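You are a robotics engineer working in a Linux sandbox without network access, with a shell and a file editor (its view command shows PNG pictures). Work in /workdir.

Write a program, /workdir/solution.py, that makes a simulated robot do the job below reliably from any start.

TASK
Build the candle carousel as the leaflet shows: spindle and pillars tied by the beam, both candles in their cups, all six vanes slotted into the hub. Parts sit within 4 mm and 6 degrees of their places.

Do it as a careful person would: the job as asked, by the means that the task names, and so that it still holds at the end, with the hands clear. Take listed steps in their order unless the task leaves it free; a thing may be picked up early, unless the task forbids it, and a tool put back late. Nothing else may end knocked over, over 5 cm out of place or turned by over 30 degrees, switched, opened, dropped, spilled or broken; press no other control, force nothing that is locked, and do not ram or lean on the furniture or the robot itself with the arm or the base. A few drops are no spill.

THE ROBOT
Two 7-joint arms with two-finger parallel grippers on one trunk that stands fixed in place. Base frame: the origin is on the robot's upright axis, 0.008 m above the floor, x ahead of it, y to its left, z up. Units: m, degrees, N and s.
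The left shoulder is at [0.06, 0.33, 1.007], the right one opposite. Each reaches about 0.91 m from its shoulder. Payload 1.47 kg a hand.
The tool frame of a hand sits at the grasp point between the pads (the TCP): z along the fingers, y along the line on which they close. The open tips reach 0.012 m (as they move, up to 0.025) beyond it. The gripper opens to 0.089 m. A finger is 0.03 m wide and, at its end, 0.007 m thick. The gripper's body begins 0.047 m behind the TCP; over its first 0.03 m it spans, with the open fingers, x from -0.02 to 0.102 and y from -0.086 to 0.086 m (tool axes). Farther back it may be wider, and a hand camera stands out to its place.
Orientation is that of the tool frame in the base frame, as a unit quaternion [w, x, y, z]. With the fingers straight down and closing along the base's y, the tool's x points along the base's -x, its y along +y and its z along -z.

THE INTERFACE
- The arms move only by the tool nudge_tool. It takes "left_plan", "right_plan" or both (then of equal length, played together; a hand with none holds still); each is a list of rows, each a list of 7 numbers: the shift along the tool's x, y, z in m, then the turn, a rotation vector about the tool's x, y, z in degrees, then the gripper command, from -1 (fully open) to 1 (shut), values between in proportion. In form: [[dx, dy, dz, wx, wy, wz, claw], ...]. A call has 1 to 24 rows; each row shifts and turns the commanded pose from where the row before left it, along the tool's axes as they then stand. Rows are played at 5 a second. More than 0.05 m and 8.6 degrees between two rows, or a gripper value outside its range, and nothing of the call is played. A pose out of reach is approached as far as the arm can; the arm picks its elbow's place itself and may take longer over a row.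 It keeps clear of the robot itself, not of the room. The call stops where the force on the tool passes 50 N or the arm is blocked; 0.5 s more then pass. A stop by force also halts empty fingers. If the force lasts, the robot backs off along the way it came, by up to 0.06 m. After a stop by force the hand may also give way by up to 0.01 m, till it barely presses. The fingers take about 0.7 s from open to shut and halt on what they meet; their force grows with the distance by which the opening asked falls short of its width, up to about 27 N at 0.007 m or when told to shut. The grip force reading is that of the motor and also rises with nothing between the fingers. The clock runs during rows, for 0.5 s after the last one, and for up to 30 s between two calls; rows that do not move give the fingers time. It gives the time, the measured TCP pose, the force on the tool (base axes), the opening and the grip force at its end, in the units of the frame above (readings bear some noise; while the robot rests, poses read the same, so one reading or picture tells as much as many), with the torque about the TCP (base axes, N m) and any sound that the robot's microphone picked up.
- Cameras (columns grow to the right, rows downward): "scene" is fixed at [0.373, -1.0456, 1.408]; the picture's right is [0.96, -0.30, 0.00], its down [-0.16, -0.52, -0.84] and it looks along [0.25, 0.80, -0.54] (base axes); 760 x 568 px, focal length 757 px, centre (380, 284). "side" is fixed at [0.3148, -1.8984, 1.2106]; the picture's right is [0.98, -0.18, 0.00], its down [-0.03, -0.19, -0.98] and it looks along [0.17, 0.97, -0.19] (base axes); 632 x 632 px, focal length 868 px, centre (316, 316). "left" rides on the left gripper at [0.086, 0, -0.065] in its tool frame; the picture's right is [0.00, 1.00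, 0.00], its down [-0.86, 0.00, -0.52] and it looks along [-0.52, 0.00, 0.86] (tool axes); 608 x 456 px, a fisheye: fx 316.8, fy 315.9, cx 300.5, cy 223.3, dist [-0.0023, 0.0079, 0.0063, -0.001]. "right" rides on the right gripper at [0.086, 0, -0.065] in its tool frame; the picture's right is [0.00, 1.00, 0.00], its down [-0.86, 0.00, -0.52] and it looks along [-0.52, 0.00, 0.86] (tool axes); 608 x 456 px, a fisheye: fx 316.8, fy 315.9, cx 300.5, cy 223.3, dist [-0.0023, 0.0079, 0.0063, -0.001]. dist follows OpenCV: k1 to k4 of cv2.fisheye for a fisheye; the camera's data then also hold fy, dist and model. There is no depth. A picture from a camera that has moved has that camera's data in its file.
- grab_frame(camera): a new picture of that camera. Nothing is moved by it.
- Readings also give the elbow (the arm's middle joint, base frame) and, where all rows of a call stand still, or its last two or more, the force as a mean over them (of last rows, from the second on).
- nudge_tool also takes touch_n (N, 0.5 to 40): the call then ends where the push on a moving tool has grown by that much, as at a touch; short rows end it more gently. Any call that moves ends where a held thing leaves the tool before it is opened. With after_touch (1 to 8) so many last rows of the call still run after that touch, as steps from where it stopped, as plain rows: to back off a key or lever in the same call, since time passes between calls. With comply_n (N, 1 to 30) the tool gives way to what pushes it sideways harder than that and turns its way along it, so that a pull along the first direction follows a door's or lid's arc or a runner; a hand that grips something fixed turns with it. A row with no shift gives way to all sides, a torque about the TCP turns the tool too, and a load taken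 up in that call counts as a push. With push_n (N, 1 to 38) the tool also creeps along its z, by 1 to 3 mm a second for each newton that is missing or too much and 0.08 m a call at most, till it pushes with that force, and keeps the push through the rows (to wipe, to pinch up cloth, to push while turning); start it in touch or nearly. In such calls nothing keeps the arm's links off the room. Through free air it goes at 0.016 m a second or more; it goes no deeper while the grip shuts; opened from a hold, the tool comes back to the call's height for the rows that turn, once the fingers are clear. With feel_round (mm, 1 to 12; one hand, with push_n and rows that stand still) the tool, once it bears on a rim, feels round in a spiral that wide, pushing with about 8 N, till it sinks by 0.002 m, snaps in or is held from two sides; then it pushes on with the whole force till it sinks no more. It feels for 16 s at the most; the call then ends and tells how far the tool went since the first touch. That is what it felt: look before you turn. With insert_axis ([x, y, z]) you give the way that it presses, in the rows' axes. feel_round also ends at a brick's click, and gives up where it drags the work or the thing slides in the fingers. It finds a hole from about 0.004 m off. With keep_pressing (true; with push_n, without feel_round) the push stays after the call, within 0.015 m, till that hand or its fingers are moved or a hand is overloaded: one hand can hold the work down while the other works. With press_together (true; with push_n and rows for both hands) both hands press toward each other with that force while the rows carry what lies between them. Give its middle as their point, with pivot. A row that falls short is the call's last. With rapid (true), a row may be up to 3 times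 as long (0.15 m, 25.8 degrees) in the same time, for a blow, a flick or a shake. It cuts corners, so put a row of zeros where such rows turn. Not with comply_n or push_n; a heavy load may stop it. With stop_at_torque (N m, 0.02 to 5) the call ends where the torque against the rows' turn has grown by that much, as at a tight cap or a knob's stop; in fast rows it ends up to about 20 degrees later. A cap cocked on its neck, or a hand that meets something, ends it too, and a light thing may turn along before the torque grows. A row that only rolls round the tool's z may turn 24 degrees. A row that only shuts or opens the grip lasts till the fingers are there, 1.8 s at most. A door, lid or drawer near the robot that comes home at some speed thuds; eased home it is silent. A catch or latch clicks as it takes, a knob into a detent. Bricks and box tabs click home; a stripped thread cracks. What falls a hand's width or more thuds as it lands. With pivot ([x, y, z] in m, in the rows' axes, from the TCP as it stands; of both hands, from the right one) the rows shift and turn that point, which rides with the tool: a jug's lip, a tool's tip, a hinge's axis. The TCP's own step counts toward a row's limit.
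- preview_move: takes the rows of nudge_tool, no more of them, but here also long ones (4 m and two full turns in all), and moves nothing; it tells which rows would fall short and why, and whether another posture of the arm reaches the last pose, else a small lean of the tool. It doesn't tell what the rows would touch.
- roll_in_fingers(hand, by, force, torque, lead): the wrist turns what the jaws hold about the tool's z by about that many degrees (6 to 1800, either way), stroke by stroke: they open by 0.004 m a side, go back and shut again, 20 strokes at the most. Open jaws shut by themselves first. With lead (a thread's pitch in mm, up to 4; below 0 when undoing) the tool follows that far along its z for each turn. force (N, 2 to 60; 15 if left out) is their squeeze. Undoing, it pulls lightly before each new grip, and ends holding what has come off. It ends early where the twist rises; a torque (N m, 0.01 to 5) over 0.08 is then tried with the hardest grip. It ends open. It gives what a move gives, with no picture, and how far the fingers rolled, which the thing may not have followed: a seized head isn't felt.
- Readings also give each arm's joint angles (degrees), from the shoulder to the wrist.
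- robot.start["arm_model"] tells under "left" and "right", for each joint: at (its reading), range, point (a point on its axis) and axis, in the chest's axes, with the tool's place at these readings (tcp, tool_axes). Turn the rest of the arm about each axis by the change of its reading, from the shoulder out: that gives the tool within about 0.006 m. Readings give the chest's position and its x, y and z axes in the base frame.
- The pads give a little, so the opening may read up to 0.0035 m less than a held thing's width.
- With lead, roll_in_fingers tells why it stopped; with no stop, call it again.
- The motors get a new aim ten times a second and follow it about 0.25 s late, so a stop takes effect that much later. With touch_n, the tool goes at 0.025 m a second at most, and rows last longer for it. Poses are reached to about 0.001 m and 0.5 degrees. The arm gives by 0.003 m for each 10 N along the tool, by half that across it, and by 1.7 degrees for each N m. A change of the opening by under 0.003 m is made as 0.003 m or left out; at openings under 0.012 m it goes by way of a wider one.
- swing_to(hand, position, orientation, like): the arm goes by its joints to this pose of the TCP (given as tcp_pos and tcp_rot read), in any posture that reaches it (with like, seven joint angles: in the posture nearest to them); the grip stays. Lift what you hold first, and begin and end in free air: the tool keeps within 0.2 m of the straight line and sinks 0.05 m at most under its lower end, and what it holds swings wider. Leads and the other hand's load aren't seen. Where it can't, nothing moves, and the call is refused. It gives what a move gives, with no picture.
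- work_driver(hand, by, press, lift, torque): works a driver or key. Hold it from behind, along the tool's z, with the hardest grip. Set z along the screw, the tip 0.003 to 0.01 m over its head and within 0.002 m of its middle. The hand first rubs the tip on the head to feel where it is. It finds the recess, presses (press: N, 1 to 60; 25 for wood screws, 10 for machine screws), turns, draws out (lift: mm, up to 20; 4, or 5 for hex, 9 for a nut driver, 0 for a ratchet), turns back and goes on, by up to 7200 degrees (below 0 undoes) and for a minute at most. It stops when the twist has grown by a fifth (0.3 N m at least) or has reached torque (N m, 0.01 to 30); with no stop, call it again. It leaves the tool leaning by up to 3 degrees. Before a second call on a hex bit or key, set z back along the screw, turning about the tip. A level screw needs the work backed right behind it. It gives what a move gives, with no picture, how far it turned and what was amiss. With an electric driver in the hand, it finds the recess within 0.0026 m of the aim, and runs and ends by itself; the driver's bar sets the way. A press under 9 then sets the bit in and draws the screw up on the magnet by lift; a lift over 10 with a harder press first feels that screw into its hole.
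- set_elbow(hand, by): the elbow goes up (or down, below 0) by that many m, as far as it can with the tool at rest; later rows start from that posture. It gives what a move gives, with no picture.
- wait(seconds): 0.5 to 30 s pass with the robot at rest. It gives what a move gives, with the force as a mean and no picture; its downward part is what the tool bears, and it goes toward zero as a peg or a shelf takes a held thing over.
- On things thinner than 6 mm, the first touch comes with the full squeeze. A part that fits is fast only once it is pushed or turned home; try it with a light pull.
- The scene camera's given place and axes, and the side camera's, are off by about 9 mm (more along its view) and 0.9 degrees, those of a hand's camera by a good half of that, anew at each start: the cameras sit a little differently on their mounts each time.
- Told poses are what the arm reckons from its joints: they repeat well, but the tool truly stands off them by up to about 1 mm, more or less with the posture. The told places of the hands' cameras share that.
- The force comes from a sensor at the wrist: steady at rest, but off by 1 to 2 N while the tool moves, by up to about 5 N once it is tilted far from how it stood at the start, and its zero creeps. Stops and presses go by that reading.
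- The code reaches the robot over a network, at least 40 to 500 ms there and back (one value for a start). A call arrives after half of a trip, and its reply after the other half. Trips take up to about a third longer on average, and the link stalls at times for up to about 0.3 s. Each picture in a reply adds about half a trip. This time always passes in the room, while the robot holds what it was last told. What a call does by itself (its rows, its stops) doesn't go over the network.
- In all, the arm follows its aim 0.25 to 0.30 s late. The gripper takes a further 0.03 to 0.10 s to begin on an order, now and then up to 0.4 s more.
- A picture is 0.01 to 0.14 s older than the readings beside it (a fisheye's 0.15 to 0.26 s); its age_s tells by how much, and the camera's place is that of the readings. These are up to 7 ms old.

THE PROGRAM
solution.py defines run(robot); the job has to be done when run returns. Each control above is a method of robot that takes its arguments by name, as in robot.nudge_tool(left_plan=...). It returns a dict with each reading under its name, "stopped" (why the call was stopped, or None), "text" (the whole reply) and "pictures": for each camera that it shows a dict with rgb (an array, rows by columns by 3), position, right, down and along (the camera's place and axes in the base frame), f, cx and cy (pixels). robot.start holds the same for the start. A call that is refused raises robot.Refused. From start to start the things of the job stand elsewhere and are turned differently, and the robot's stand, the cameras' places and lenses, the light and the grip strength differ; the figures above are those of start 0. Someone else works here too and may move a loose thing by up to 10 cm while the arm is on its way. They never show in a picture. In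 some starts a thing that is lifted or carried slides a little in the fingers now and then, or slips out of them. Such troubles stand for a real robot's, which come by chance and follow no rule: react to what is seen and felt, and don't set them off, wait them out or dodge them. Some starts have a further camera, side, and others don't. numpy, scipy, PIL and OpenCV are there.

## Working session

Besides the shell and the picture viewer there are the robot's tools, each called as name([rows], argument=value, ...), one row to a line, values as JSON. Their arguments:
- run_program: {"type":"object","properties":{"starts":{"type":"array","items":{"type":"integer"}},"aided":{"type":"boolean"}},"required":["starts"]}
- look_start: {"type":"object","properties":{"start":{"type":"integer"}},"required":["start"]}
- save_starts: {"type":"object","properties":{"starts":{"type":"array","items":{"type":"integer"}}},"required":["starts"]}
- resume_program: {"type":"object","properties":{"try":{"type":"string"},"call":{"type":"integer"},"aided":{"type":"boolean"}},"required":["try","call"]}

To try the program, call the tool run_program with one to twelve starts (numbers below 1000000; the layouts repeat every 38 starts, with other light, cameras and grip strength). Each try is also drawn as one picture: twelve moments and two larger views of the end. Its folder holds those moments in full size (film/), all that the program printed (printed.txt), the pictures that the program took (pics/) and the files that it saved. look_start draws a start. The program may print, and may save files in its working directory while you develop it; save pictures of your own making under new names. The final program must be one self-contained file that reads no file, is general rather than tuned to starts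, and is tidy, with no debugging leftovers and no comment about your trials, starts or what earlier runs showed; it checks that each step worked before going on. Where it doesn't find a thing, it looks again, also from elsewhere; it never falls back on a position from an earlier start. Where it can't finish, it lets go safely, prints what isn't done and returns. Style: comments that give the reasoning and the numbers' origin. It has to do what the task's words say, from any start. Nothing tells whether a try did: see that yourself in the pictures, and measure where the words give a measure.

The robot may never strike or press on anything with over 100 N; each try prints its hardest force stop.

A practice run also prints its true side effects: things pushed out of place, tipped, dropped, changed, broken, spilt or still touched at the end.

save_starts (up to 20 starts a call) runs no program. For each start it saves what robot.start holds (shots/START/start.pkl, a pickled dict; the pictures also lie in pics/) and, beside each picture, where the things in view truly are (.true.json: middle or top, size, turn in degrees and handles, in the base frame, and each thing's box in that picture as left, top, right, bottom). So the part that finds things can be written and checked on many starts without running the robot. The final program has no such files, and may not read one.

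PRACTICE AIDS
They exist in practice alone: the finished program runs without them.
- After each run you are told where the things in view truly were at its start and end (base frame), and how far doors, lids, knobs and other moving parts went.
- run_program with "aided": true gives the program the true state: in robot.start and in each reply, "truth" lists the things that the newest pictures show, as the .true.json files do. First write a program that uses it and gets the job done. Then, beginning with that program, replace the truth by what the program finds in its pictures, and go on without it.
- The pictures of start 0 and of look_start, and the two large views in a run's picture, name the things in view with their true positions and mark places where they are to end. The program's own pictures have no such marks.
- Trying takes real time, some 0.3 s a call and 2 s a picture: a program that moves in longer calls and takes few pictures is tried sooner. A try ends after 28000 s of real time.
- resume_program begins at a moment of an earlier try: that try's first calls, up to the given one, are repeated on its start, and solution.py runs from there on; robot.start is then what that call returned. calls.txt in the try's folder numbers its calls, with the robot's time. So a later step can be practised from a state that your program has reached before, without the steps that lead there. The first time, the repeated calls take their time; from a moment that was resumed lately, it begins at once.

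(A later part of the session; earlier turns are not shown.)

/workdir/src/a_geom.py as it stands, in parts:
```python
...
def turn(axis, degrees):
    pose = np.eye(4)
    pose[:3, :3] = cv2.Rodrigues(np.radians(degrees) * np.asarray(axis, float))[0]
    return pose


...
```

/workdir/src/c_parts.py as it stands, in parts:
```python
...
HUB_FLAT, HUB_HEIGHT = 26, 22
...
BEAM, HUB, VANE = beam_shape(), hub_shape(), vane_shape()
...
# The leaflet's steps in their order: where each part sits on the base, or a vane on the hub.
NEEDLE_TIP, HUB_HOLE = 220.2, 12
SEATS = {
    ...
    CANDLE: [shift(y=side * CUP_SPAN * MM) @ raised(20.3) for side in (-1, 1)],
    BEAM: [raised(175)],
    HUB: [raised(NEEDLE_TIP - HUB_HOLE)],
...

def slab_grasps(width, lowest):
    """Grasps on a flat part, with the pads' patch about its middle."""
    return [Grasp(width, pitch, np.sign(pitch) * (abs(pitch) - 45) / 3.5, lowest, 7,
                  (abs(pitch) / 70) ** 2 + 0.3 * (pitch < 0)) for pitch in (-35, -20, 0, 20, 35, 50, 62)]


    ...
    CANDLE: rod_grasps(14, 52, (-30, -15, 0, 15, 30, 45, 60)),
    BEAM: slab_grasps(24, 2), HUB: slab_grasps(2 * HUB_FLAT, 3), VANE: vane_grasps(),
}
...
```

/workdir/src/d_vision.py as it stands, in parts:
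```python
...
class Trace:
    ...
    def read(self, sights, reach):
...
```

```bash
cd /workdir && cat src/j_job.py tap.py dev.py build.sh
```

```text
# ======================================================================================
# The job
# ======================================================================================

def ring(radius, z, x=0):
    return [(x * X + radius * heading(angle) + z * Z) * MM for angle in range(0, 360, 90)]


# A joint is made by lowering a part through depth (mm), onto what is named. sights are the
# points around it, in the part's frame, that a camera has to see.
Joint = collections.namedtuple('Joint', 'onto depth sights')
JOINTS = {
    SPINDLE: [Joint('bearing', 18, ring(7, 4))],
    PILLAR: [Joint('socket', 13, ring(9, 4))],
    CANDLE: [Joint('cup', 13.5, ring(11, 4))],
    BEAM: [Joint('needle', 12, ring(8, -6)),
           Joint('pegs', PEG, ring(13, -4, -SOCKET_SPAN) + ring(13, -4, SOCKET_SPAN))],
    HUB: [Joint('needle', HUB_HOLE, ring(8, -6))],
    VANE: [Joint('slot', 2 * VANE_HALF, ring(11, -2, -5))],
}
HOVER = 8        # mm above a joint's mouth at which the part is looked at
TOUCH = 2.5      # N: above the noise of a moving tool, and too little to shift a part in the fingers
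PATIENCE = 7     # mishaps after which a step is given up


class Job(Planner):

    # ---- taking and leaving ----

    def approach(self, part, arm, grasp, stop):
        """Put the open fingers round a part, after a last look at it from close by."""
        part.pose = part.pose @ inverse(part.place) @ stop.pose
        self.clear_away(self.other(arm))
        arm.set_gap(grasp.gap)
        self.travel(arm, stop.pose @ grasp.pose @ shift(z=-STAND_OFF), stop.angles)
        views = self.look(arm)
        if part.bearer:
            self.measure(views)
            share, count = agreement(views, part, self.things)
        else:
            share, count = refine(views, part, self.things, level_doubt(part, (2, 2, 0.2), (0.02, 0.02, 1.5)), 16)
        log('pre-grasp', part.shape.name, round(share, 2), count, mmdeg(inverse(stop.pose) @ part.place))  # DEV
        snap(views, [part], self.things)  # DEV
        if share < SURE or apart(stop.pose, part.place)[0] > 10 * MM:
            raise Mishap(f'the {part.shape.name} is not where it was')
        goal = part.place @ grasp.pose @ inverse(arm.error.pose)
        near, nearer = goal @ raised(-35), goal @ raised(-4)
        if arm.play(arm.line(near, 5) + arm.line(nearer, 5, near) + arm.line(goal, 1.5, nearer), touch_n=4):
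            if apart(goal, arm.pose)[0] > 2 * MM:
                raise Mishap(f'the fingers met something on their way to the {part.shape.name}')

    def pick(self, carry):
        part, arm, grasp = carry.part, carry.arm, carry.grasp
        self.approach(part, arm, grasp, carry.start)
        arm.set_gap(0)
        log('gap', arm.gap, arm.force)  # DEV
        if not grasp.width - 3.5 < arm.gap < grasp.width + 1.5:
            gap = arm.gap
            arm.set_gap(grasp.gap)
            raise Mishap(f'the fingers shut to {gap:.1f} mm on the {part.shape.name}')
        part.pose, part.holder, arm.load, arm.grasp = inverse(grasp.pose), arm, part, grasp
        arm.move(lifted(arm.aim, 45 * MM), 5)
        log('lifted', arm.gap, arm.force)  # DEV

    def let_go(self, arm, bearer=None):
        part, arm.load = arm.load, None
        part.pose = arm.pose @ arm.error.pose @ part.pose
        if bearer:
            part.pose = inverse(bearer.place) @ part.pose
        part.holder, part.bearer = None, bearer
        arm.set_gap(arm.grasp.gap)
        self.back_off(arm)

    @staticmethod
    def back_off(arm):
        arm.play([arm.aim @ raised(-back) for back in (3, 7, 13, 22, 36, 55)])

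    def clear_away(self, arm):
        """Park an arm, and before it the other one if that bars its way."""
        if not self.route(arm, *self.perch(arm)):
            self.park(self.other(arm))
        self.park(arm)

    def put_down(self, carry):
        arm, goal = carry.arm, carry.end.pose @ inverse(carry.part.pose)
        self.travel(arm, lifted(goal, 35 * MM), carry.end.angles)
        near = lifted(goal, 5 * MM)
        arm.play(arm.line(near, 5) + arm.line(lifted(goal, -2 * MM), 1.2, near), touch_n=TOUCH)
        log('put down', (arm.pose - goal)[:3, 3] * 1e3)  # DEV
        self.let_go(arm)
        part = carry.part
        part.pose = carry.end.pose
        if refine(self.look(arm), part, self.things, level_doubt(part, (3, 3, 0.2), (0.02, 0.02, 4)), 30)[0] < SURE:
            raise Mishap(f'the {part.shape.name} did not stay as it was put down')

    # ---- making a joint ----

    def target(self, carry, joint):
        """The part's pose with the joint made, going by the latest fit."""
        pose = self.bearer_for(carry.part.shape).place @ carry.way
        if joint.onto == 'needle':
            pose[:3, 3] = apply(self.seated(SPINDLE)[0].place, SPINDLE_LENGTH * MM * Z) - joint.depth * MM * Z
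        if joint.onto == 'pegs':
            a, b = (apply(pillar.place, PILLAR_LENGTH * MM * Z) for pillar in self.seated(PILLAR))
            pose = frame((a + b) / 2 - joint.depth * MM * Z, Z, (b - a) * np.sign((b - a) @ pose[:3, 0]))
        return pose

    def watch(self, carry, joint):
        """Views of a joint: two from the free hand, square to each other, and the holder's own."""
        arm, watcher = carry.arm, self.other(carry.arm)
        watcher.set_gap(Arm.OPEN)
        target = self.target(carry, joint)
        points = np.vstack([apply(pose, joint.sights) for pose in (carry.part.place, target @ raised(joint.depth))])
        covers = [(thing.shape, thing.place) for thing in (*self.things, arm.hand)]
        # The watcher also keeps clear of where the holder goes next.
        goal = target @ inverse(carry.part.pose)
        rivals = [arm.angles, *arm.solve(np.array([goal, goal @ shift(z=-STAND_OFF)]), arm.angles)[0]]
        views = []

        def dislike(sights):
            # Looking a little downward gives the plain table as a background.
            taken = [unit((view.camera[:3, 3] - points.mean(0))[:2]) for view in views]
            return 6 * (sights[:, 2] - 0.4) ** 2 + sum(6 * (unit(sights[:, :2]) @ old) ** 4 for old in taken)

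        for _ in range(2):
            pose, angles, cost = self.vantage(watcher, points, dislike, covers, rivals)
            if pose is None:
                break
            log('watch', round(cost, 2), ((pose @ watcher.mount.pose)[:3, 3] - points.mean(0)) * 1e3, angles.round())  # DEV
            if apart(pose, watcher.pose)[0] > 1 * MM:
                self.travel(watcher, pose, angles)
            views += self.look(watcher)
        return views + self.look(arm)

    def lower(self, arm, target, joint, aside):
        """Lower the held part toward target till it touches; returns how many mm it is short."""
        def station(height):
            # The hand turns only in steps of about 0.8 degrees, so its turn is taken as it is read.
            reach = (arm.pose @ arm.error.pose @ arm.load.pose - arm.pose)[:3, 3]
            return shift(*apply(target, height * MM * Z) + aside - reach - arm.aim[:3, 3]) @ arm.aim

        arm.move(station(joint.depth + HOVER - 1), 5)
        # A stop comes 0.25 s late, so the rows are short at the mouth and at the bottom.
        heights = np.r_[joint.depth + np.array([4, 2, 1, 0, -1, -2]),
                        np.linspace(joint.depth - 4, 2.5, int(joint.depth / 3.5)), np.arange(1.2, -4, -1.2)]
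        f0 = arm.force  # DEV
        stopped = arm.play([station(height) for height in heights], touch_n=TOUCH)
        short = (arm.pose - station(0))[:3, 3] @ target[:3, 2] / MM
        log('peck', aside[:2] * 1e3, 'left', round(short, 1), 'of', joint.depth, bool(stopped), (arm.pose - station(short))[:2, 3] * 1e3, arm.force - f0)  # DEV
        return short

    def join(self, carry, joint):
        """Line the held part up by sight and lower it; where it lands on the rim, try beside."""
        arm, part = carry.arm, carry.part
        for _ in range(3):
            # Flat pads leave a part free to slide and to swivel between them, and no more.
            views = self.watch(carry, joint)
            self.measure(views, part, doubt((2.5, 0.3, 2.5), (0.4, 3, 0.4), inverse(part.pose)))
            if agreement(views, part, self.things)[0] < SURE:
                raise Mishap(f'the {part.shape.name} has shifted in the fingers')
            target = self.target(carry, joint)
            hover = target @ raised(joint.depth + HOVER) @ inverse(arm.error.pose @ part.pose)
            distance, angle = apart(hover, arm.pose)
            log('correction', mmdeg(inverse(arm.pose @ part.pose) @ hover @ part.pose))  # DEV
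            if angle > 0.8:
                arm.move(hover, 3)
            if distance < 10 * MM and angle < 6:
                for aside in [0 * X] + [0.7 * MM * heading(angle) for angle in (0, 180, 90, 270)]:
                    if self.lower(arm, target, joint, aside) < 2.5:
                        return
            arm.move(hover, 3)
        raise Mishap(f'the {part.shape.name} did not go onto the {joint.onto}')

    def seat(self, carry):
        arm, part = carry.arm, carry.part
        first = JOINTS[part.shape][0]
        hover = self.target(carry, first) @ raised(first.depth + HOVER) @ inverse(part.pose)
        self.travel(arm, lifted(hover, 30 * MM), carry.end.angles)
        arm.move(hover, 5, touch_n=4)
        for joint in JOINTS[part.shape]:
            self.join(carry, joint)
        self.let_go(arm, self.bearer_for(part.shape))
        views = self.look(*self.arms)
        self.measure(views, part, PLAY[part.shape] + doubt(1, 0.5))
        log('PLACED', part.shape.name, part.pose[:3, 3] * 1e3, mmdeg(inverse(nominal(part)) @ part.pose))  # DEV
        if agreement(views, part, self.things)[0] < SURE or not at_home(part):
            raise Mishap(f'the {part.shape.name} does not sit right')

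    # ---- turning the hub ----

    def turn_hub(self, angles):
        """Turn the hub by whichever of angles is easiest, or part of the way."""
        for share in (1, 1 / 2, 1 / 3):
            stroke = self.stroke([share * angle for angle in angles])
            if stroke:
                break
        else:
            raise Mishap('no hand can turn the hub')
        cost, vane, arm, grasp, stop, angle = stroke
        log('TURN', arm.name, round(cost, 2), grasp.pitch, round(angle), share)  # DEV
        hub = self.seated(HUB)[0]
        wanted = bearing(hub.pose[:, 0]) + angle
        self.approach(vane, arm, grasp, stop)
        angle += wrap(wanted - angle - bearing(hub.pose[:, 0]))
        # The fingers stay open, and take up their slack about 45 mm from the spindle.
        slack = np.sign(angle) * np.degrees((arm.gap - grasp.width) / 2 / 45)
        eased = (1 - np.cos(np.linspace(0, np.pi, 6 + int(abs(angle) / 7))[1:])) / 2
        stopped = arm.play([self.about_spindle(part_way) @ arm.aim
                            for part_way in [*eased * (angle + slack), angle + slack, angle]])
        self.back_off(arm)
        if stopped:
            raise Mishap(stopped)
        hub.pose = inverse(self.base.pose) @ self.about_spindle(angle) @ hub.place
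        self.measure(self.look(arm))

    def offer_slot(self):
        """The slots for the next vane, with the hub turned till one of them is easy to reach.

        The first three vanes go into every other slot, as in the leaflet; that keeps the hub level.
        """
        hub, slots = self.seated(HUB)[0], self.free_seats(VANE)
        threes = [[slot for slot in SEATS[VANE][k::2] if any(slot is free for free in slots)] for k in (0, 1)]
        if 0 < len(threes[0]) != len(threes[1]) > 0:
            slots = min(threes, key=len)
        for _ in range(3):
            now = self.direct(self.loose(VANE), slots)
            anyhow = self.direct_anywhere()
            if not self.seated(VANE) or not anyhow or (now and now.cost < anyhow.cost + 0.8):
                break
            turns = [wrap(bearing(anyhow.way[:, 0]) - bearing(slot[:, 0])) for slot in slots]
            least = min(turns, key=abs)
            # Within 20 degrees of the best side a slot is as good as there.
            self.turn_hub([angle - np.clip(angle / 2, -20, 20) for angle in turns if abs(angle) < abs(least) + 45])
        return slots

    def direct_anywhere(self):
        """The easiest Carry of a vane if a free slot faced any way wanted."""
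        things = self.things
        self.things = [thing for thing in things if thing not in self.seated(VANE)]
        carry = self.direct(self.loose(VANE), [spin @ SEATS[VANE][0] for spin in ROUND])
        self.things = things
        return carry

    # ---- the steps ----

    def add(self, shape):
        """Bring a part of that shape into its seat, or a carry nearer to it."""
        parts = [part for part in self.loose(shape) if part.holder] or self.loose(shape)
        if not parts:
            raise Mishap(f'no loose {shape.name} was found')
        if shape is VANE:
            ways = self.offer_slot()
        else:
            # The far seat first, while nothing stands in front of it.
            seat = max(self.free_seats(shape), key=lambda pose: (self.base.pose @ pose)[0, 3])
            ways = [seat @ spin for spin in SPINS[shape]]
        carry = self.direct(parts, ways)
        if not carry:
            anywhere = [spin @ SEATS[VANE][0] for spin in ROUND] if shape is VANE else ways
            carry = next(filter(None, (self.indirect(part, anywhere) for part in parts)), None)
        if not carry:
            raise Mishap(f'no hand can bring the {shape.name} to its place')
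        log('PLAN', shape.name, carry.arm.name, round(carry.cost, 2), carry.grasp.pitch, carry.start.angles.round(), carry.way is not None, carry.end.angles.round())  # DEV
        if not carry.part.holder:
            self.pick(carry)
        if carry.way is None:
            self.put_down(carry)
        else:
            self.seat(carry)

    def withdraw(self):
        """Take both hands up out of the work and park them."""
        self.things = [thing for thing in self.things if not thing.holder or thing.holder.load is thing]
        for arm in self.arms:
            if arm.load:
                arm.glide(lifted(arm.aim, 30 * MM), 5)
            elif self.clearances(arm, arm.pose[None], arm.angles[None], arm.gap).min() < 15 * MM:
                self.back_off(arm)
        for arm in self.arms:
            self.clear_away(arm)

    def build(self):
        for arm in self.arms:
            arm.glide(lifted(arm.pose, max(arm.shoulder[2] + 0.1 - arm.pose[2, 3], 0)), 40)
        mishaps, lost = collections.Counter(), True
        while True:
            shape = next((shape for shape in SEATS if self.free_seats(shape)), None)
            step = shape, len(self.seated(shape))
            try:
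                if lost:
                    self.withdraw()
                    self.survey()
                    lost = False
                elif shape:
                    self.add(shape)
                else:
                    break
            except Mishap as mishap:
                log('MISHAP', mishap)  # DEV
                lost = True
                mishaps[step] += 1
                if mishaps[step] >= PATIENCE - 4:
                    break
        self.withdraw()


def run(robot):
    Job(robot).build()


# ---- dev only ----
import pickle as _pk, time as _time, traceback as _tb
_run = run
_logf = None
def log(*a):
    global _logf
    if _logf is None: _logf = open('log.txt', 'w')
    print(f'[{_Tap.n} {_Tap.t:.0f}s]', *a, file=_logf, flush=True)
def mmdeg(T): return untwist(T)*[1e3,1e3,1e3,57.3,57.3,57.3]
class _Tap:
    n = 0; t = 0
    def __init__(s, r):
        s._r = r; s.start = r.start; s.Refused = r.Refused; s._f = open('tape.pkl', 'wb'); _pk.dump(r.start, s._f); s.truth = r.start.get('truth')
    def __getattr__(s, name):
        def call(**k):
            _Tap.n += 1
            try: rep = getattr(s._r, name)(**k)
            except s.Refused as e:
                _pk.dump((name, k, str(e)), s._f); s._f.flush(); log('REFUSED', name, e); raise
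            c = dict(rep); c['pictures'] = {n: {a: b for a, b in p.items() if a != 'rgb'} for n, p in rep.get('pictures', {}).items()}
            _pk.dump((name, k, c), s._f); s._f.flush(); _Tap.t = rep.get('t', _Tap.t); s.truth = rep.get('truth'); s.last = rep
            return rep
        return call
def run(robot):
    np.set_printoptions(precision=2, suppress=True, linewidth=200)
    t0 = _time.time()
    try: _run(_Tap(robot))
    except Exception: log(_tb.format_exc()); print(_tb.format_exc()[-400:])
    log('END real', round(_time.time() - t0), 'cpu', round(_time.process_time()))
def snap(views, things, others):
    ims = []
    for view in views:
        im = cv2.resize(view.picture['rgb'][..., ::-1], None, fx=3, fy=3, interpolation=cv2.INTER_CUBIC)
        for t in trace_all([view], things, others, 2):
            pl, cl = t.nearest_edges(np.zeros(t.count))
            for q, e, c in zip(view.pixels(apply(view.place(t.thing), t.points)), pl, cl):
                cv2.circle(im, tuple(int(v) for v in np.round((q * 3 + 1) * 16)), 22, (0,255,0) if abs(e) < .5 and c > .2 else (0,255,255) if abs(e) < 1 and c > .1 else (255,0,255), -1, cv2.LINE_AA, 4)
        ims.append(im)
    cv2.imwrite(f'snap{_Tap.n:03d}.jpg', np.hstack(ims), [1, 85])
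    cs = [np.clip(v.pixels(v.place(things[-1])[:3, 3]) * 3, 320, [1824 - 320, 1368 - 320]).astype(int) for v in views]
    cv2.imwrite(f'zoom{_Tap.n:03d}.jpg', np.hstack([im[y-300:y+300, x-300:x+300] for im, (x, y) in zip(ims, cs)]), [1, 92])
import pickle,json,types,time,glob,sys,os
for f in sorted(glob.glob('/workdir/src/*.py')): exec(compile(open(f).read(),f,'exec'))
from mont import mont,crop
from truth import truth
np.set_printoptions(precision=2,suppress=True,linewidth=200)
def mmdeg(T): return untwist(T)*[1e3,1e3,1e3,57.3,57.3,57.3]
def fake(s): return types.SimpleNamespace(start=pickle.load(open(f'/workdir/shots/{s%38}/start.pkl','rb')))
def draw(view,things,box=None,others=(),size=600):
    tr=trace_all([view],things,others,2)
    px=[view.pixels(apply(view.place(t.thing),t.points)) for t in tr]
    if box is None:
        a=np.vstack(px) if px else np.array([[0,0],[608,456]]); c=(a.min(0)+a.max(0))/2; r=(a.max(0)-a.min(0)).max()/2+12; box=(c[0],c[1],r)
    x,y,r=box; k=size/2/r
    im=crop(view.picture['rgb'][...,::-1].copy(),x,y,r,size)
    for t,p in zip(tr,px):
        pl,cl=t.nearest_edges(np.zeros(t.count))
        for q,e,c in zip(p,pl,cl):
            cv2.circle(im,tuple(int(v) for v in np.round((q-[x-r,y-r])*k*16)),int(np.clip(6*k,6,20)),(0,255,0) if abs(e)<.5 and c>.2 else (0,255,255) if abs(e)<1 and c>.1 else (255,0,255),-1,cv2.LINE_AA,4)
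    return im
def tape(d):
    f=open(d+'/tape.pkl','rb'); start=pickle.load(f); out=[]
    pics=sorted((p for p in glob.glob(d+'/pics/*.png') if not os.path.basename(p).startswith('000')),key=lambda p:int(os.path.basename(p).split('_')[0]))
    while True:
        try: out.append(pickle.load(f))
        except EOFError: break
        if out[-1][0]=='grab_frame':
            for p in out[-1][2]['pictures'].values(): p['file']=pics.pop(0) if pics else None
    return start,out
def fill(rep):
    for p in rep.get('pictures',{}).values():
        if 'rgb' not in p: p['rgb']=(cv2.imdecode(p['png'],1) if 'png' in p else cv2.imread(p['file'])[...,::-1].copy())
    return rep
def views_of(d):
    start,calls=tape(d); R=types.SimpleNamespace(start=start); C=Cell(R); V=[]
    for n,k,rep in calls:
        if n=='grab_frame':
            R.grab_frame=lambda camera:fill(rep); V+=C.look(*[a for a in C.arms if a.name==k['camera']])
        elif isinstance(rep,dict) and 't' in rep:
            for a in C.arms: a.read(rep)
    return C,V
def true_things(s):
    if isinstance(s,str):
        st,calls=tape(s); T=list({(t['name'],tuple(np.round(t['centre'],2))):t for r in [st]+[c[2] for c in calls] for t in r.get('truth') or []}.values())
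    else: T=truth(s%38)
    tz=[t for t in T if 'base' in t['name']][0]['foot_top_z'][0]; out=[]
    for t in T:
        n=t['name'].split()[-1]; P=shift(*t['centre'])@turn(Z,t['yaw']); sh=globals().get(n.upper())
        if sh is None: continue
        if n=='vane': P=P@(turn(Y,3) if t['tilt']<10 else turn(Y,6.5)@turn(X,-33.3))@shift(-.0375)
        elif n=='spindle' and t['tilt']>10: P=shift(*t['centre'])@turn(Z,t['yaw'])@turn(Y,29.5)@shift(0,0,-.1)
        else: P=P@shift(0,0,-t['size'][2]/2)@turn(Z,90 if n=='rail' else 0)
        if P is not None: out.append(Thing(sh,P))
    return tz,out
#!/bin/sh
cd /workdir; cat src/*.py "$@" > solution.py
```

```bash
cd /workdir && python - <<'E'
import re
p='src/c_parts.py'; s=open(p).read()
s=s.replace('''def slab_grasps(width, lowest):''','''def slab_grasps(width, lowest, turned):''')
s=s.replace('''(abs(pitch) / 70) ** 2 + 0.3 * (pitch < 0)) for pitch in''','''(abs(pitch) / 70) ** 2 + 0.3 * (pitch < 0), turn(Z, turned)) for pitch in''')
s=s.replace("slab_grasps(24, 2), HUB: slab_grasps(2 * HUB_FLAT, 3)","slab_grasps(24, 2, 0), HUB: slab_grasps(2 * HUB_FLAT, 3, 30)")
open(p,'w').write(s)
E
./build.sh tap.py; sed -n 274,280p runs/014_start0/calls.txt | cut -c1-200; sed -n 225,230p runs/014_start3/calls.txt | cut -c1-200
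```

```text
274 606.1 s wait
275 606.4 s grab_frame
276 606.7 s grab_frame
277 612.4 s swing_to
278 613.5 s nudge_tool
279 615.8 s swing_to
280 618.3 s swing_to
225 461.8 s nudge_tool
226 462.9 s wait
227 463.1 s grab_frame
228 463.3 s grab_frame
229 466.6 s swing_to
230 470.2 s swing_to
```

resume_program(try="014_start3", call=228, aided=true)

```text
start 3: the program ran to its end; ended at 463 s after 0 calls; force stops 0; side effects: none; picture: runs/015_start3/film.png
truly, at the start (base frame, m): carousel base middle [0.565, 0.042, 0.751], turned -83.0 degrees; carousel spindle middle [0.704, 0.468, 0.832], turned 15.0 degrees; carousel pillar middle [0.555, 0.336, 0.825], turned -5.0 degrees; carousel candle middle [0.546, 0.246, 0.773], turned -5.0 degrees; carousel pillar middle [0.55, 0.291, 0.825], turned -5.0 degrees; carousel candle middle [0.542, 0.201, 0.773], turned -5.0 degrees; carousel beam middle [0.41, 0.287, 0.739], turned 77.0 degrees; carousel hub middle [0.409, -0.138, 0.743], turned 57.0 degrees; carousel vane middle [0.526, -0.16, 0.75], turned 168.0 degrees; carousel vane middle [0.65, -0.234, 0.739], turned -101.0 degrees; carousel vane middle [0.507, -0.25, 0.75], turned 168.0 degrees; carousel vane middle [0.498, -0.295, 0.75], turned 168.0 degrees; carousel vane middle [0.489, -0.34, 0.75], turned 168.0 degrees; carousel vane middle [0.479, -0.385, 0.75], turned 168.0 degrees; vane rail middle [0.558, -0.284, 0.745], turned 168.0 degrees; carousel parts block middle [0.553, 0.321, 0.744], turned -95.0 degrees
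truly, at the end (base frame, m): carousel base middle [0.565, 0.042, 0.751], turned -83.0 degrees; carousel spindle middle [0.565, 0.042, 0.852], turned -23.0 degrees; carousel pillar middle [0.557, 0.11, 0.836], turned -104.0 degrees; carousel candle middle [0.495, 0.033, 0.788], turned -11.0 degrees; carousel pillar middle [0.574, -0.025, 0.836], turned -29.0 degrees; carousel candle middle [0.636, 0.051, 0.788], turned -117.0 degrees; carousel beam middle [0.565, 0.042, 0.913], turned 97.0 degrees; carousel hub middle [0.409, -0.138, 0.743], turned 57.0 degrees; carousel vane middle [0.526, -0.16, 0.75], turned 168.0 degrees; carousel vane middle [0.65, -0.234, 0.739], turned -101.0 degrees; carousel vane middle [0.507, -0.25, 0.75], turned 168.0 degrees; carousel vane middle [0.498, -0.295, 0.75], turned 168.0 degrees; carousel vane middle [0.489, -0.34, 0.75], turned 168.0 degrees; carousel vane middle [0.479, -0.385, 0.75], turned 168.0 degrees; carousel parts block middle [0.552, 0.322, 0.744], turned -96.0 degrees; candle carousel leaflet middle [0.854, -0.144, 0.865], turned -81.0 degrees
it__(robot)
    ~~~~~~~~~~~~~~~~^^^^^^^
  File "solution.py", line 1232, in __init__
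    self.arms = [Arm(robot, 'left'), Arm(robot, 'right')]
                 ~~~^^^^^^^^^^^^^^^
  File "solution.py", line 1041, in __init__
    self.told_mount = inverse(self.pose) @ told_camera(start['pictures'][name])
                                                       ~~~~~~~~~~~~~~~~~^^^^^^
KeyError: 'left'
```

```bash
cd /workdir && python - <<'E'
p='tap.py'; s=open(p).read()
s=s.replace('''s._r = r; s.start = r.start; s.Refused = r.Refused; s._f = open('tape.pkl', 'wb'); _pk.dump(r.start, s._f)''','''s.start = dict(r.start); s.start['pictures'] = dict(r.start.get('pictures') or {})
        for n in ('left', 'right'):
            if n not in s.start['pictures']: s.start['pictures'][n] = r.grab_frame(camera=n)['pictures'][n]
        s._r = r; s.Refused = r.Refused; s._f = open('tape.pkl', 'wb'); _pk.dump(s.start, s._f)''')
open(p,'w').write(s)
E
./build.sh tap.py
```

```text
(no output)
```

resume_program(try="014_start3", call=228, aided=true)

```text
start 3: the program ran to its end; ended at 761 s after 150 calls; force stops 0; side effects: none; picture: runs/016_start3/film.png
truly, at the start (base frame, m): carousel base middle [0.565, 0.042, 0.751], turned -83.0 degrees; carousel spindle middle [0.704, 0.468, 0.832], turned 15.0 degrees; carousel pillar middle [0.555, 0.336, 0.825], turned -5.0 degrees; carousel candle middle [0.546, 0.246, 0.773], turned -5.0 degrees; carousel pillar middle [0.55, 0.291, 0.825], turned -5.0 degrees; carousel candle middle [0.542, 0.201, 0.773], turned -5.0 degrees; carousel beam middle [0.41, 0.287, 0.739], turned 77.0 degrees; carousel hub middle [0.409, -0.138, 0.743], turned 57.0 degrees; carousel vane middle [0.526, -0.16, 0.75], turned 168.0 degrees; carousel vane middle [0.65, -0.234, 0.739], turned -101.0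 degrees; carousel vane middle [0.507, -0.25, 0.75], turned 168.0 degrees; carousel vane middle [0.498, -0.295, 0.75], turned 168.0 degrees; carousel vane middle [0.489, -0.34, 0.75], turned 168.0 degrees; carousel vane middle [0.479, -0.385, 0.75], turned 168.0 degrees; vane rail middle [0.558, -0.284, 0.745], turned 168.0 degrees; carousel parts block middle [0.553, 0.321, 0.744], turned -95.0 degrees
truly, at the end (base frame, m): carousel base middle [0.565, 0.042, 0.751], turned -83.0 degrees; carousel spindle middle [0.565, 0.042, 0.852], turned -23.0 degrees; carousel pillar middle [0.557, 0.11, 0.836], turned -104.0 degrees; carousel candle middle [0.495, 0.033, 0.788], turned -11.0 degrees; carousel pillar middle [0.574, -0.025, 0.836], turned -29.0 degrees; carousel candle middle [0.636, 0.051, 0.788], turned -117.0 degrees; carousel beam middle [0.565, 0.042, 0.913], turned 97.0 degrees; carousel hub middle [0.565, 0.042, 0.947], turned -83.0 degrees; carousel vane middle [0.526, -0.16, 0.75], turned 168.0 degrees; carousel vane middle [0.65, -0.234, 0.739], turned -101.0 degrees; carousel vane middle [0.507, -0.25, 0.75], turned 168.0 degrees; carousel vane middle [0.498, -0.295, 0.75], turned 168.0 degrees; carousel vane middle [0.489, -0.34, 0.75], turned 168.0 degrees; carousel vane middle [0.479, -0.385, 0.75], turned 168.0 degrees; carousel parts block middle [0.552, 0.322, 0.744], turned -96.0 degrees; vane rail middle [0.558, -0.284, 0.745], turned 168.0 degrees
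```

```bash
cd /workdir && grep -vE 'cand ' runs/016_start3/log.txt | cut -c1-260 | head -90; ls runs/016_start3
```

```text
[24 499s] base [565.17  42.52 731.01] 0.38 1613 [ 0.11  4.31  7.75  0.1   0.47 -0.48] [ 1.15 -3.22  3.55  0.01 -0.39 -0.48]
[24 499s] seat? hub 0.28 [-1.25  1.58  0.02 -1.62 -3.93 -0.06]
[24 499s] seat? beam 0.93 [-0.11 -0.15 -0.13  0.58  0.02  0.02]
[24 499s] seat? pillar 0.88 [ 0.6  -0.18  0.27  0.   -0.28  0.  ]
[24 499s] seat? pillar 0.87 [ 0.42 -0.29  1.19  0.1  -0.16  0.  ]
[24 499s] seat? spindle 0.85 [ 0.04 -0.3   1.41  0.13 -0.02  0.  ]
[24 499s] seat? candle 0.95 [ 0.32 -0.39  0.19 -0.13  0.    0.  ]
[24 499s] seat? candle 0.94 [ 0.09 -0.12  0.24 -0.18 -0.36 -0.  ]
[24 499s] SURVEY 6 [('ba', 565, 43, 752), ('be+', 565, 42, 912), ('pi+', 557, 110, 835), ('pi+', 574, -25, 836), ('sp+', 566, 43, 852), ('ca+', 636, 52, 788), ('ca+', 495, 33, 788), ('le', 856, -146, 864), ('bl', 552, 323, 743), ('ra', 559, -284, 745), ('hu', 
[24 499s] PLAN hub left 0.14 0 [ 53.  38.  -0. 100.  -0.  42. -40.] True [ 30.  22.   0.  89.   0.  69. -23.]
[29 520s] pre-grasp hub 0.98 140 [-0.2   0.02  0.26 -0.   -0.   -0.17]
[31 525s] gap 52.0 [0.1 0.3 0. ]
[32 528s] lifted 52.0 [ 0.3  0.1 -0.9]
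[35 532s] watch 2.85 [ 112.71 -112.71   13.94] [  5.  62.  -0.  74.  90. 114. -86.]
[39 541s] watch 3.83 [-176.1  -176.1    21.79] [  -0.    8.   -1.  149.  -63.  -65. -112.]
[45 555s]   measured hub ['0.94 48', '0.76 76', '0.95 102'] [-0.11 -0.02  0.29 -0.46 -0.02  0.15] [0.09 0.07 0.1 ]
[45 555s]   errors [-0.8  0.4  0.2 -0.2 -0.2 -0. ] [ 0.4 -0.2  0.2 -0.1 -0.1 -0. ] [ 0.  -0.   0.6 -0.   0.1 -0.1]
[45 555s]   shares ba 0.77/266 be 0.88/166 pi 0.94/113 pi 0.90/96 sp 0.87/182 ca 0.87/116 ca 0.92/72
[45 555s] correction [ 0.37 -0.73 -0.9   0.31  0.02 -0.03]
[47 561s] peck [0. 0.] left -3.4 of 12 False [0.36 0.15] [ 0.4 -0.1  1.2]
[52 565s]   measured hub ['0.95 140', '0.67 130'] [ 0.05 -0.12 -0.14  0.34  0.01  0.09] [0.27 0.3  0.2 ]
[52 565s]   measured hub ['0.95 140', '0.67 130'] [ 0.05 -0.12 -0.14  0.34  0.01  0.09] [0.27 0.3  0.2 ]
[52 565s]   errors [ 0.  -0.   0.8  0.   0.1 -0.1] [ 0.3 -0.2  0.2 -0.  -0.1  0. ]
[52 565s]   shares ba 0.78/196 be 0.82/127 pi 0.82/36 pi 0.91/71 sp 0.91/95 ca 0.89/67 ca 0.91/41
[52 565s] PLACED hub [  0.01  -0.24 204.53] [-0.01  0.24 -3.67 -0.02 -0.04 -0.  ]
[52 565s] MISHAP the hub does not sit right
[75 601s] base [565.03  42.67 731.27] 0.66 545 [ 0.11  4.31  7.75  0.1   0.47 -0.48] [ 1.15 -3.22  3.55  0.01 -0.39 -0.48]
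[75 601s] seat? hub 0.96 [-0.21 -0.03 -3.47  0.36 -0.02  0.  ]
[75 601s] seat? beam 0.92 [-0.12 -0.13 -0.25  0.14  0.12 -0.12]
[75 601s] seat? pillar 0.88 [ 0.18 -0.09 -2.12  0.09 -0.13  0.  ]
[75 601s] seat? pillar 0.69 [ 0.26  0.3  -1.15 -0.    0.    0.  ]
[75 601s] seat? spindle 0.92 [ 0.14 -0.12  1.69 -0.37 -0.2  -0.  ]
[75 601s] seat? candle 0.95 [-0.63  0.05  0.42 -0.17  0.6   0.  ]
[75 601s] seat? candle 0.85 [-0.08 -0.31 -0.71  0.24 -0.22  0.  ]
[75 601s] SURVEY 6 [('ba', 565, 43, 752), ('hu', 565, 42, 947), ('be+', 565, 43, 913), ('pi+', 556, 110, 833), ('pi+', 573, -25, 834), ('sp+', 565, 42, 853), ('ca+', 495, 33, 788), ('ca+', 636, 52, 787), ('le', 854, -136, 864), ('bl', 552, 323, 743), ('ra', 55
[75 601s] PLAN hub right 0.0 0 [ 36.  33.   0.  73.   0.  75. -91.] True [ 36.  32.   0.  73.   0.  75. -91.]
[79 617s] pre-grasp hub 0.94 140 [-0.01 -0.39 -0.1   0.   -0.   -0.08]
[81 622s] gap 52.0 [-0.1  0.1  0. ]
[82 625s] lifted 52.0 [-0.2  0.  -0.7]
[84 628s] watch 2.71 [ 79.7  138.04  13.94] [ -6.  52.  -0.  85.  73. 112. -95.]
[88 635s] watch 4.2 [-172.55   99.62   17.43] [  57.   19.    0.  155. -132.  103. -138.]
[95 650s]   measured hub ['0.68 47', '0.85 62', '0.90 102'] [-0.15 -0.21  0.16 -0.51 -0.24 -0.04] [0.11 0.08 0.11]
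[95 650s]   errors [ 0.3 -0.2 -0.6 -0.   0.   0. ] [ 0.2  0.3 -0.6 -0.   0.2  0. ] [ 0.1  0.  -0.2 -0.  -0.2  0. ]
[95 650s]   shares ba 0.79/269 be 0.94/158 pi 0.90/112 pi 0.91/163 sp 0.93/205 ca 0.92/98 ca 0.95/83
[95 650s] correction [-0.61 -1.64 -1.69  0.89  0.05  0.09]
[98 657s] peck [0. 0.] left -3.1 of 12 False [0.18 0.25] [-0.3 -0.1  0.8]
[103 661s]   measured hub ['0.55 130', '0.94 140'] [ 0.34  0.55 -0.89  0.37 -0.03 -0.1 ] [0.27 0.31 0.2 ]
[103 661s]   measured hub ['0.55 130', '0.94 140'] [ 0.34  0.55 -0.89  0.37 -0.03 -0.1 ] [0.27 0.31 0.2 ]
[103 661s]   errors [ 0.3  0.3 -0.2  0.   0.1  0. ] [ 0.2 -0.   0.4 -0.1 -0.1  0. ]
[103 661s]   shares ba 0.71/197 be 0.84/116 pi 0.85/68 pi 0.91/74 sp 0.89/97 ca 0.88/73 ca 0.92/56
[103 661s] PLACED hub [  0.17  -0.28 204.3 ] [ 0.17 -0.28 -3.9   0.49 -0.08  0.  ]
[103 661s] MISHAP the hub does not sit right
[120 691s] base [564.69  42.72 731.49] 0.62 505 [ 0.11  4.31  7.75  0.1   0.47 -0.48] [ 1.15 -3.22  3.55  0.01 -0.39 -0.48]
[120 691s] seat? hub 0.94 [-1.16 -0.94 -3.2   0.11  0.69 -0.  ]
[120 691s] seat? beam 0.93 [-0.07 -0.43 -0.53  0.16  0.4   0.03]
[120 691s] seat? pillar 0.88 [ 0.15  0.06  0.05 -0.01 -0.08 -0.  ]
[120 691s] seat? pillar 0.88 [ 0.32 -0.59  0.45 -0.1  -0.13 -0.  ]
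[120 691s] seat? spindle 0.92 [-0.32 -0.62  1.72 -0.15  0.06  0.  ]
[120 691s] seat? candle 0.95 [ 0.15  0.54  0.58  0.33  0.15 -0.  ]
[120 691s] seat? candle 0.92 [-0.25 -0.7  -0.53 -0.69  0.18  0.  ]
[120 691s] SURVEY 4 [('ba', 565, 43, 752), ('hu', 566, 42, 947), ('be+', 565, 43, 912), ('pi+', 574, -25, 836), ('pi+', 556, 110, 836), ('sp+', 565, 43, 853), ('ca+', 494, 34, 788), ('ca+', 635, 52, 787), ('le', 1020, -356, 863), ('bl', 552, 322, 743), ('ra', 
[120 691s] PLAN hub right 0.0 0 [37. 33.  0. 73. -1. 75. 89.] True [ 36.  32.   0.  73.   0.  75. -91.]
[124 704s] pre-grasp hub 0.94 140 [-0.12 -0.41 -0.04 -0.01  0.01 -0.53]
[126 709s] gap 52.0 [-0.2 -0.1  0.1]
[127 712s] lifted 52.0 [-0.1  0.1 -0.3]
[129 718s] watch 2.71 [ 79.7  138.04  13.94] [ -6.  52.  -0.  84.  73. 112. -94.]
[133 726s] watch 4.21 [-172.55   99.62   17.43] [  56.   19.    0.  155. -132.  103. -138.]
[140 743s]   measured hub ['0.92 47', '0.91 61', '0.92 102'] [-0.02  0.09 -0.25  0.32  0.39 -0.1 ] [0.1  0.08 0.1 ]
[140 743s]   errors [ 0.3  0.2 -0.5 -0.  -0.  -0. ] [ 0.2  0.4 -0.4  0.   0.2  0.1] [ 0.2  0.   0.2 -0.  -0.1  0.1]
[140 743s]   shares ba 0.78/274 be 0.90/174 pi 0.91/161 pi 0.86/108 sp 0.92/203 ca 0.92/96 ca 0.93/85
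[140 743s] correction [-1.53 -0.78 -0.82 -0.28 -0.62  0.3 ]
[142 749s] peck [0. 0.] left -3.7 of 12 False [-0.11  0.29] [0.2 0.  0.1]
[147 753s]   measured hub ['0.60 130', '0.92 140'] [ 0.09  0.24 -0.72  0.43 -0.59  0.19] [0.27 0.31 0.2 ]
[147 753s]   measured hub ['0.60 130', '0.92 140'] [ 0.09  0.24 -0.72  0.43 -0.59  0.19] [0.27 0.31 0.2 ]
[147 753s]   errors [ 0.3  0.2 -0.3  0.1  0.2  0. ] [ 0.1 -0.1  0.5  0.  -0.1  0. ]
[147 753s]   shares ba 0.70/188 be 0.86/101 pi 0.89/73 pi 0.84/64 sp 0.92/97 ca 0.89/69 ca 0.93/55
[147 753s] PLACED hub [ -0.13  -0.14 204.01] [-0.13 -0.14 -4.19  0.72  0.01 -0.  ]
[147 753s] MISHAP the hub does not sit right
[149 761s] END real 408 cpu 76
calls.txt
film
film.png
log.txt
pics
printed.txt
snap029.jpg
snap045.jpg
snap052.jpg
snap079.jpg
snap095.jpg
snap103.jpg
snap124.jpg
snap140.jpg
snap147.jpg
solution.py
tape.pkl
zoom029.jpg
zoom045.jpg
zoom052.jpg
zoom079.jpg
zoom095.jpg
zoom103.jpg
zoom124.jpg
zoom140.jpg
zoom147.jpg
```

```bash
cd /workdir && sed -i 's/NEEDLE_TIP, HUB_HOLE = 220.2, 12/NEEDLE_TIP, HUB_HOLE = 220.2, 16/; s/BEAM: \[raised(175)\]/BEAM: [raised(174.6)]/' src/c_parts.py && ./build.sh tap.py; head -3 runs/016_start3/calls.txt; grep -n -E ' 56[0-9]\.' runs/016_start3/calls.txt
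```

```text
1 1.1 s nudge_tool
2 2.4 s nudge_tool
3 6.0 s swing_to
276:276 560.8 s nudge_tool
277:277 561.9 s nudge_tool
278:278 563.8 s nudge_tool
279:279 564.9 s wait
280:280 565.0 s grab_frame
281:281 565.2 s grab_frame
282:282 568.2 s swing_to
```

resume_program(try="016_start3", call=281, aided=true)

```text
start 3: the program ran to its end; ended at 1351 s after 328 calls; force stops 0; side effects: none; picture: runs/017_start3/film.png
truly, at the start (base frame, m): carousel base middle [0.565, 0.042, 0.751], turned -83.0 degrees; carousel spindle middle [0.704, 0.468, 0.832], turned 15.0 degrees; carousel pillar middle [0.555, 0.336, 0.825], turned -5.0 degrees; carousel candle middle [0.546, 0.246, 0.773], turned -5.0 degrees; carousel pillar middle [0.55, 0.291, 0.825], turned -5.0 degrees; carousel candle middle [0.542, 0.201, 0.773], turned -5.0 degrees; carousel beam middle [0.41, 0.287, 0.739], turned 77.0 degrees; carousel hub middle [0.409, -0.138, 0.743], turned 57.0 degrees; carousel vane middle [0.526, -0.16, 0.75], turned 168.0 degrees; carousel vane middle [0.65, -0.234, 0.739], turned -101.0 degrees; carousel vane middle [0.507, -0.25, 0.75], turned 168.0 degrees; carousel vane middle [0.498, -0.295, 0.75], turned 168.0 degrees; carousel vane middle [0.489, -0.34, 0.75], turned 168.0 degrees; carousel vane middle [0.479, -0.385, 0.75], turned 168.0 degrees; vane rail middle [0.558, -0.284, 0.745], turned 168.0 degrees; carousel parts block middle [0.553, 0.321, 0.744], turned -95.0 degrees
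truly, at the end (base frame, m): carousel base middle [0.565, 0.042, 0.751], turned -83.0 degrees; carousel spindle middle [0.569, 0.039, 0.852], turned -31.0 degrees; carousel pillar middle [0.559, 0.108, 0.836], turned -104.0 degrees; carousel candle middle [0.495, 0.033, 0.788], turned -11.0 degrees; carousel pillar middle [0.576, -0.027, 0.836], turned -30.0 degrees; carousel candle middle [0.636, 0.051, 0.788], turned -117.0 degrees; carousel beam middle [0.57, 0.038, 0.913], turned 97.0 degrees; carousel hub middle [0.573, 0.036, 0.947], turned 98.0 degrees; carousel vane middle [0.581, -0.026, 0.945], turned -82.0 degrees; carousel vane middle [0.65, -0.234, 0.739], turned -101.0 degrees; carousel vane middle [0.523, -0.003, 0.949], turned -142.0 degrees; carousel vane middle [0.564, 0.098, 0.955], turned 98.0 degrees; carousel vane middle [0.631, 0.012, 0.946], turned -22.0 degrees; carousel vane middle [0.48, -0.385, 0.75], turned 168.0 degrees; carousel parts block middle [0.552, 0.322, 0.744], turned -96.0 degrees; vane rail middle [0.559, -0.284, 0.745], turned 168.0 degrees
```

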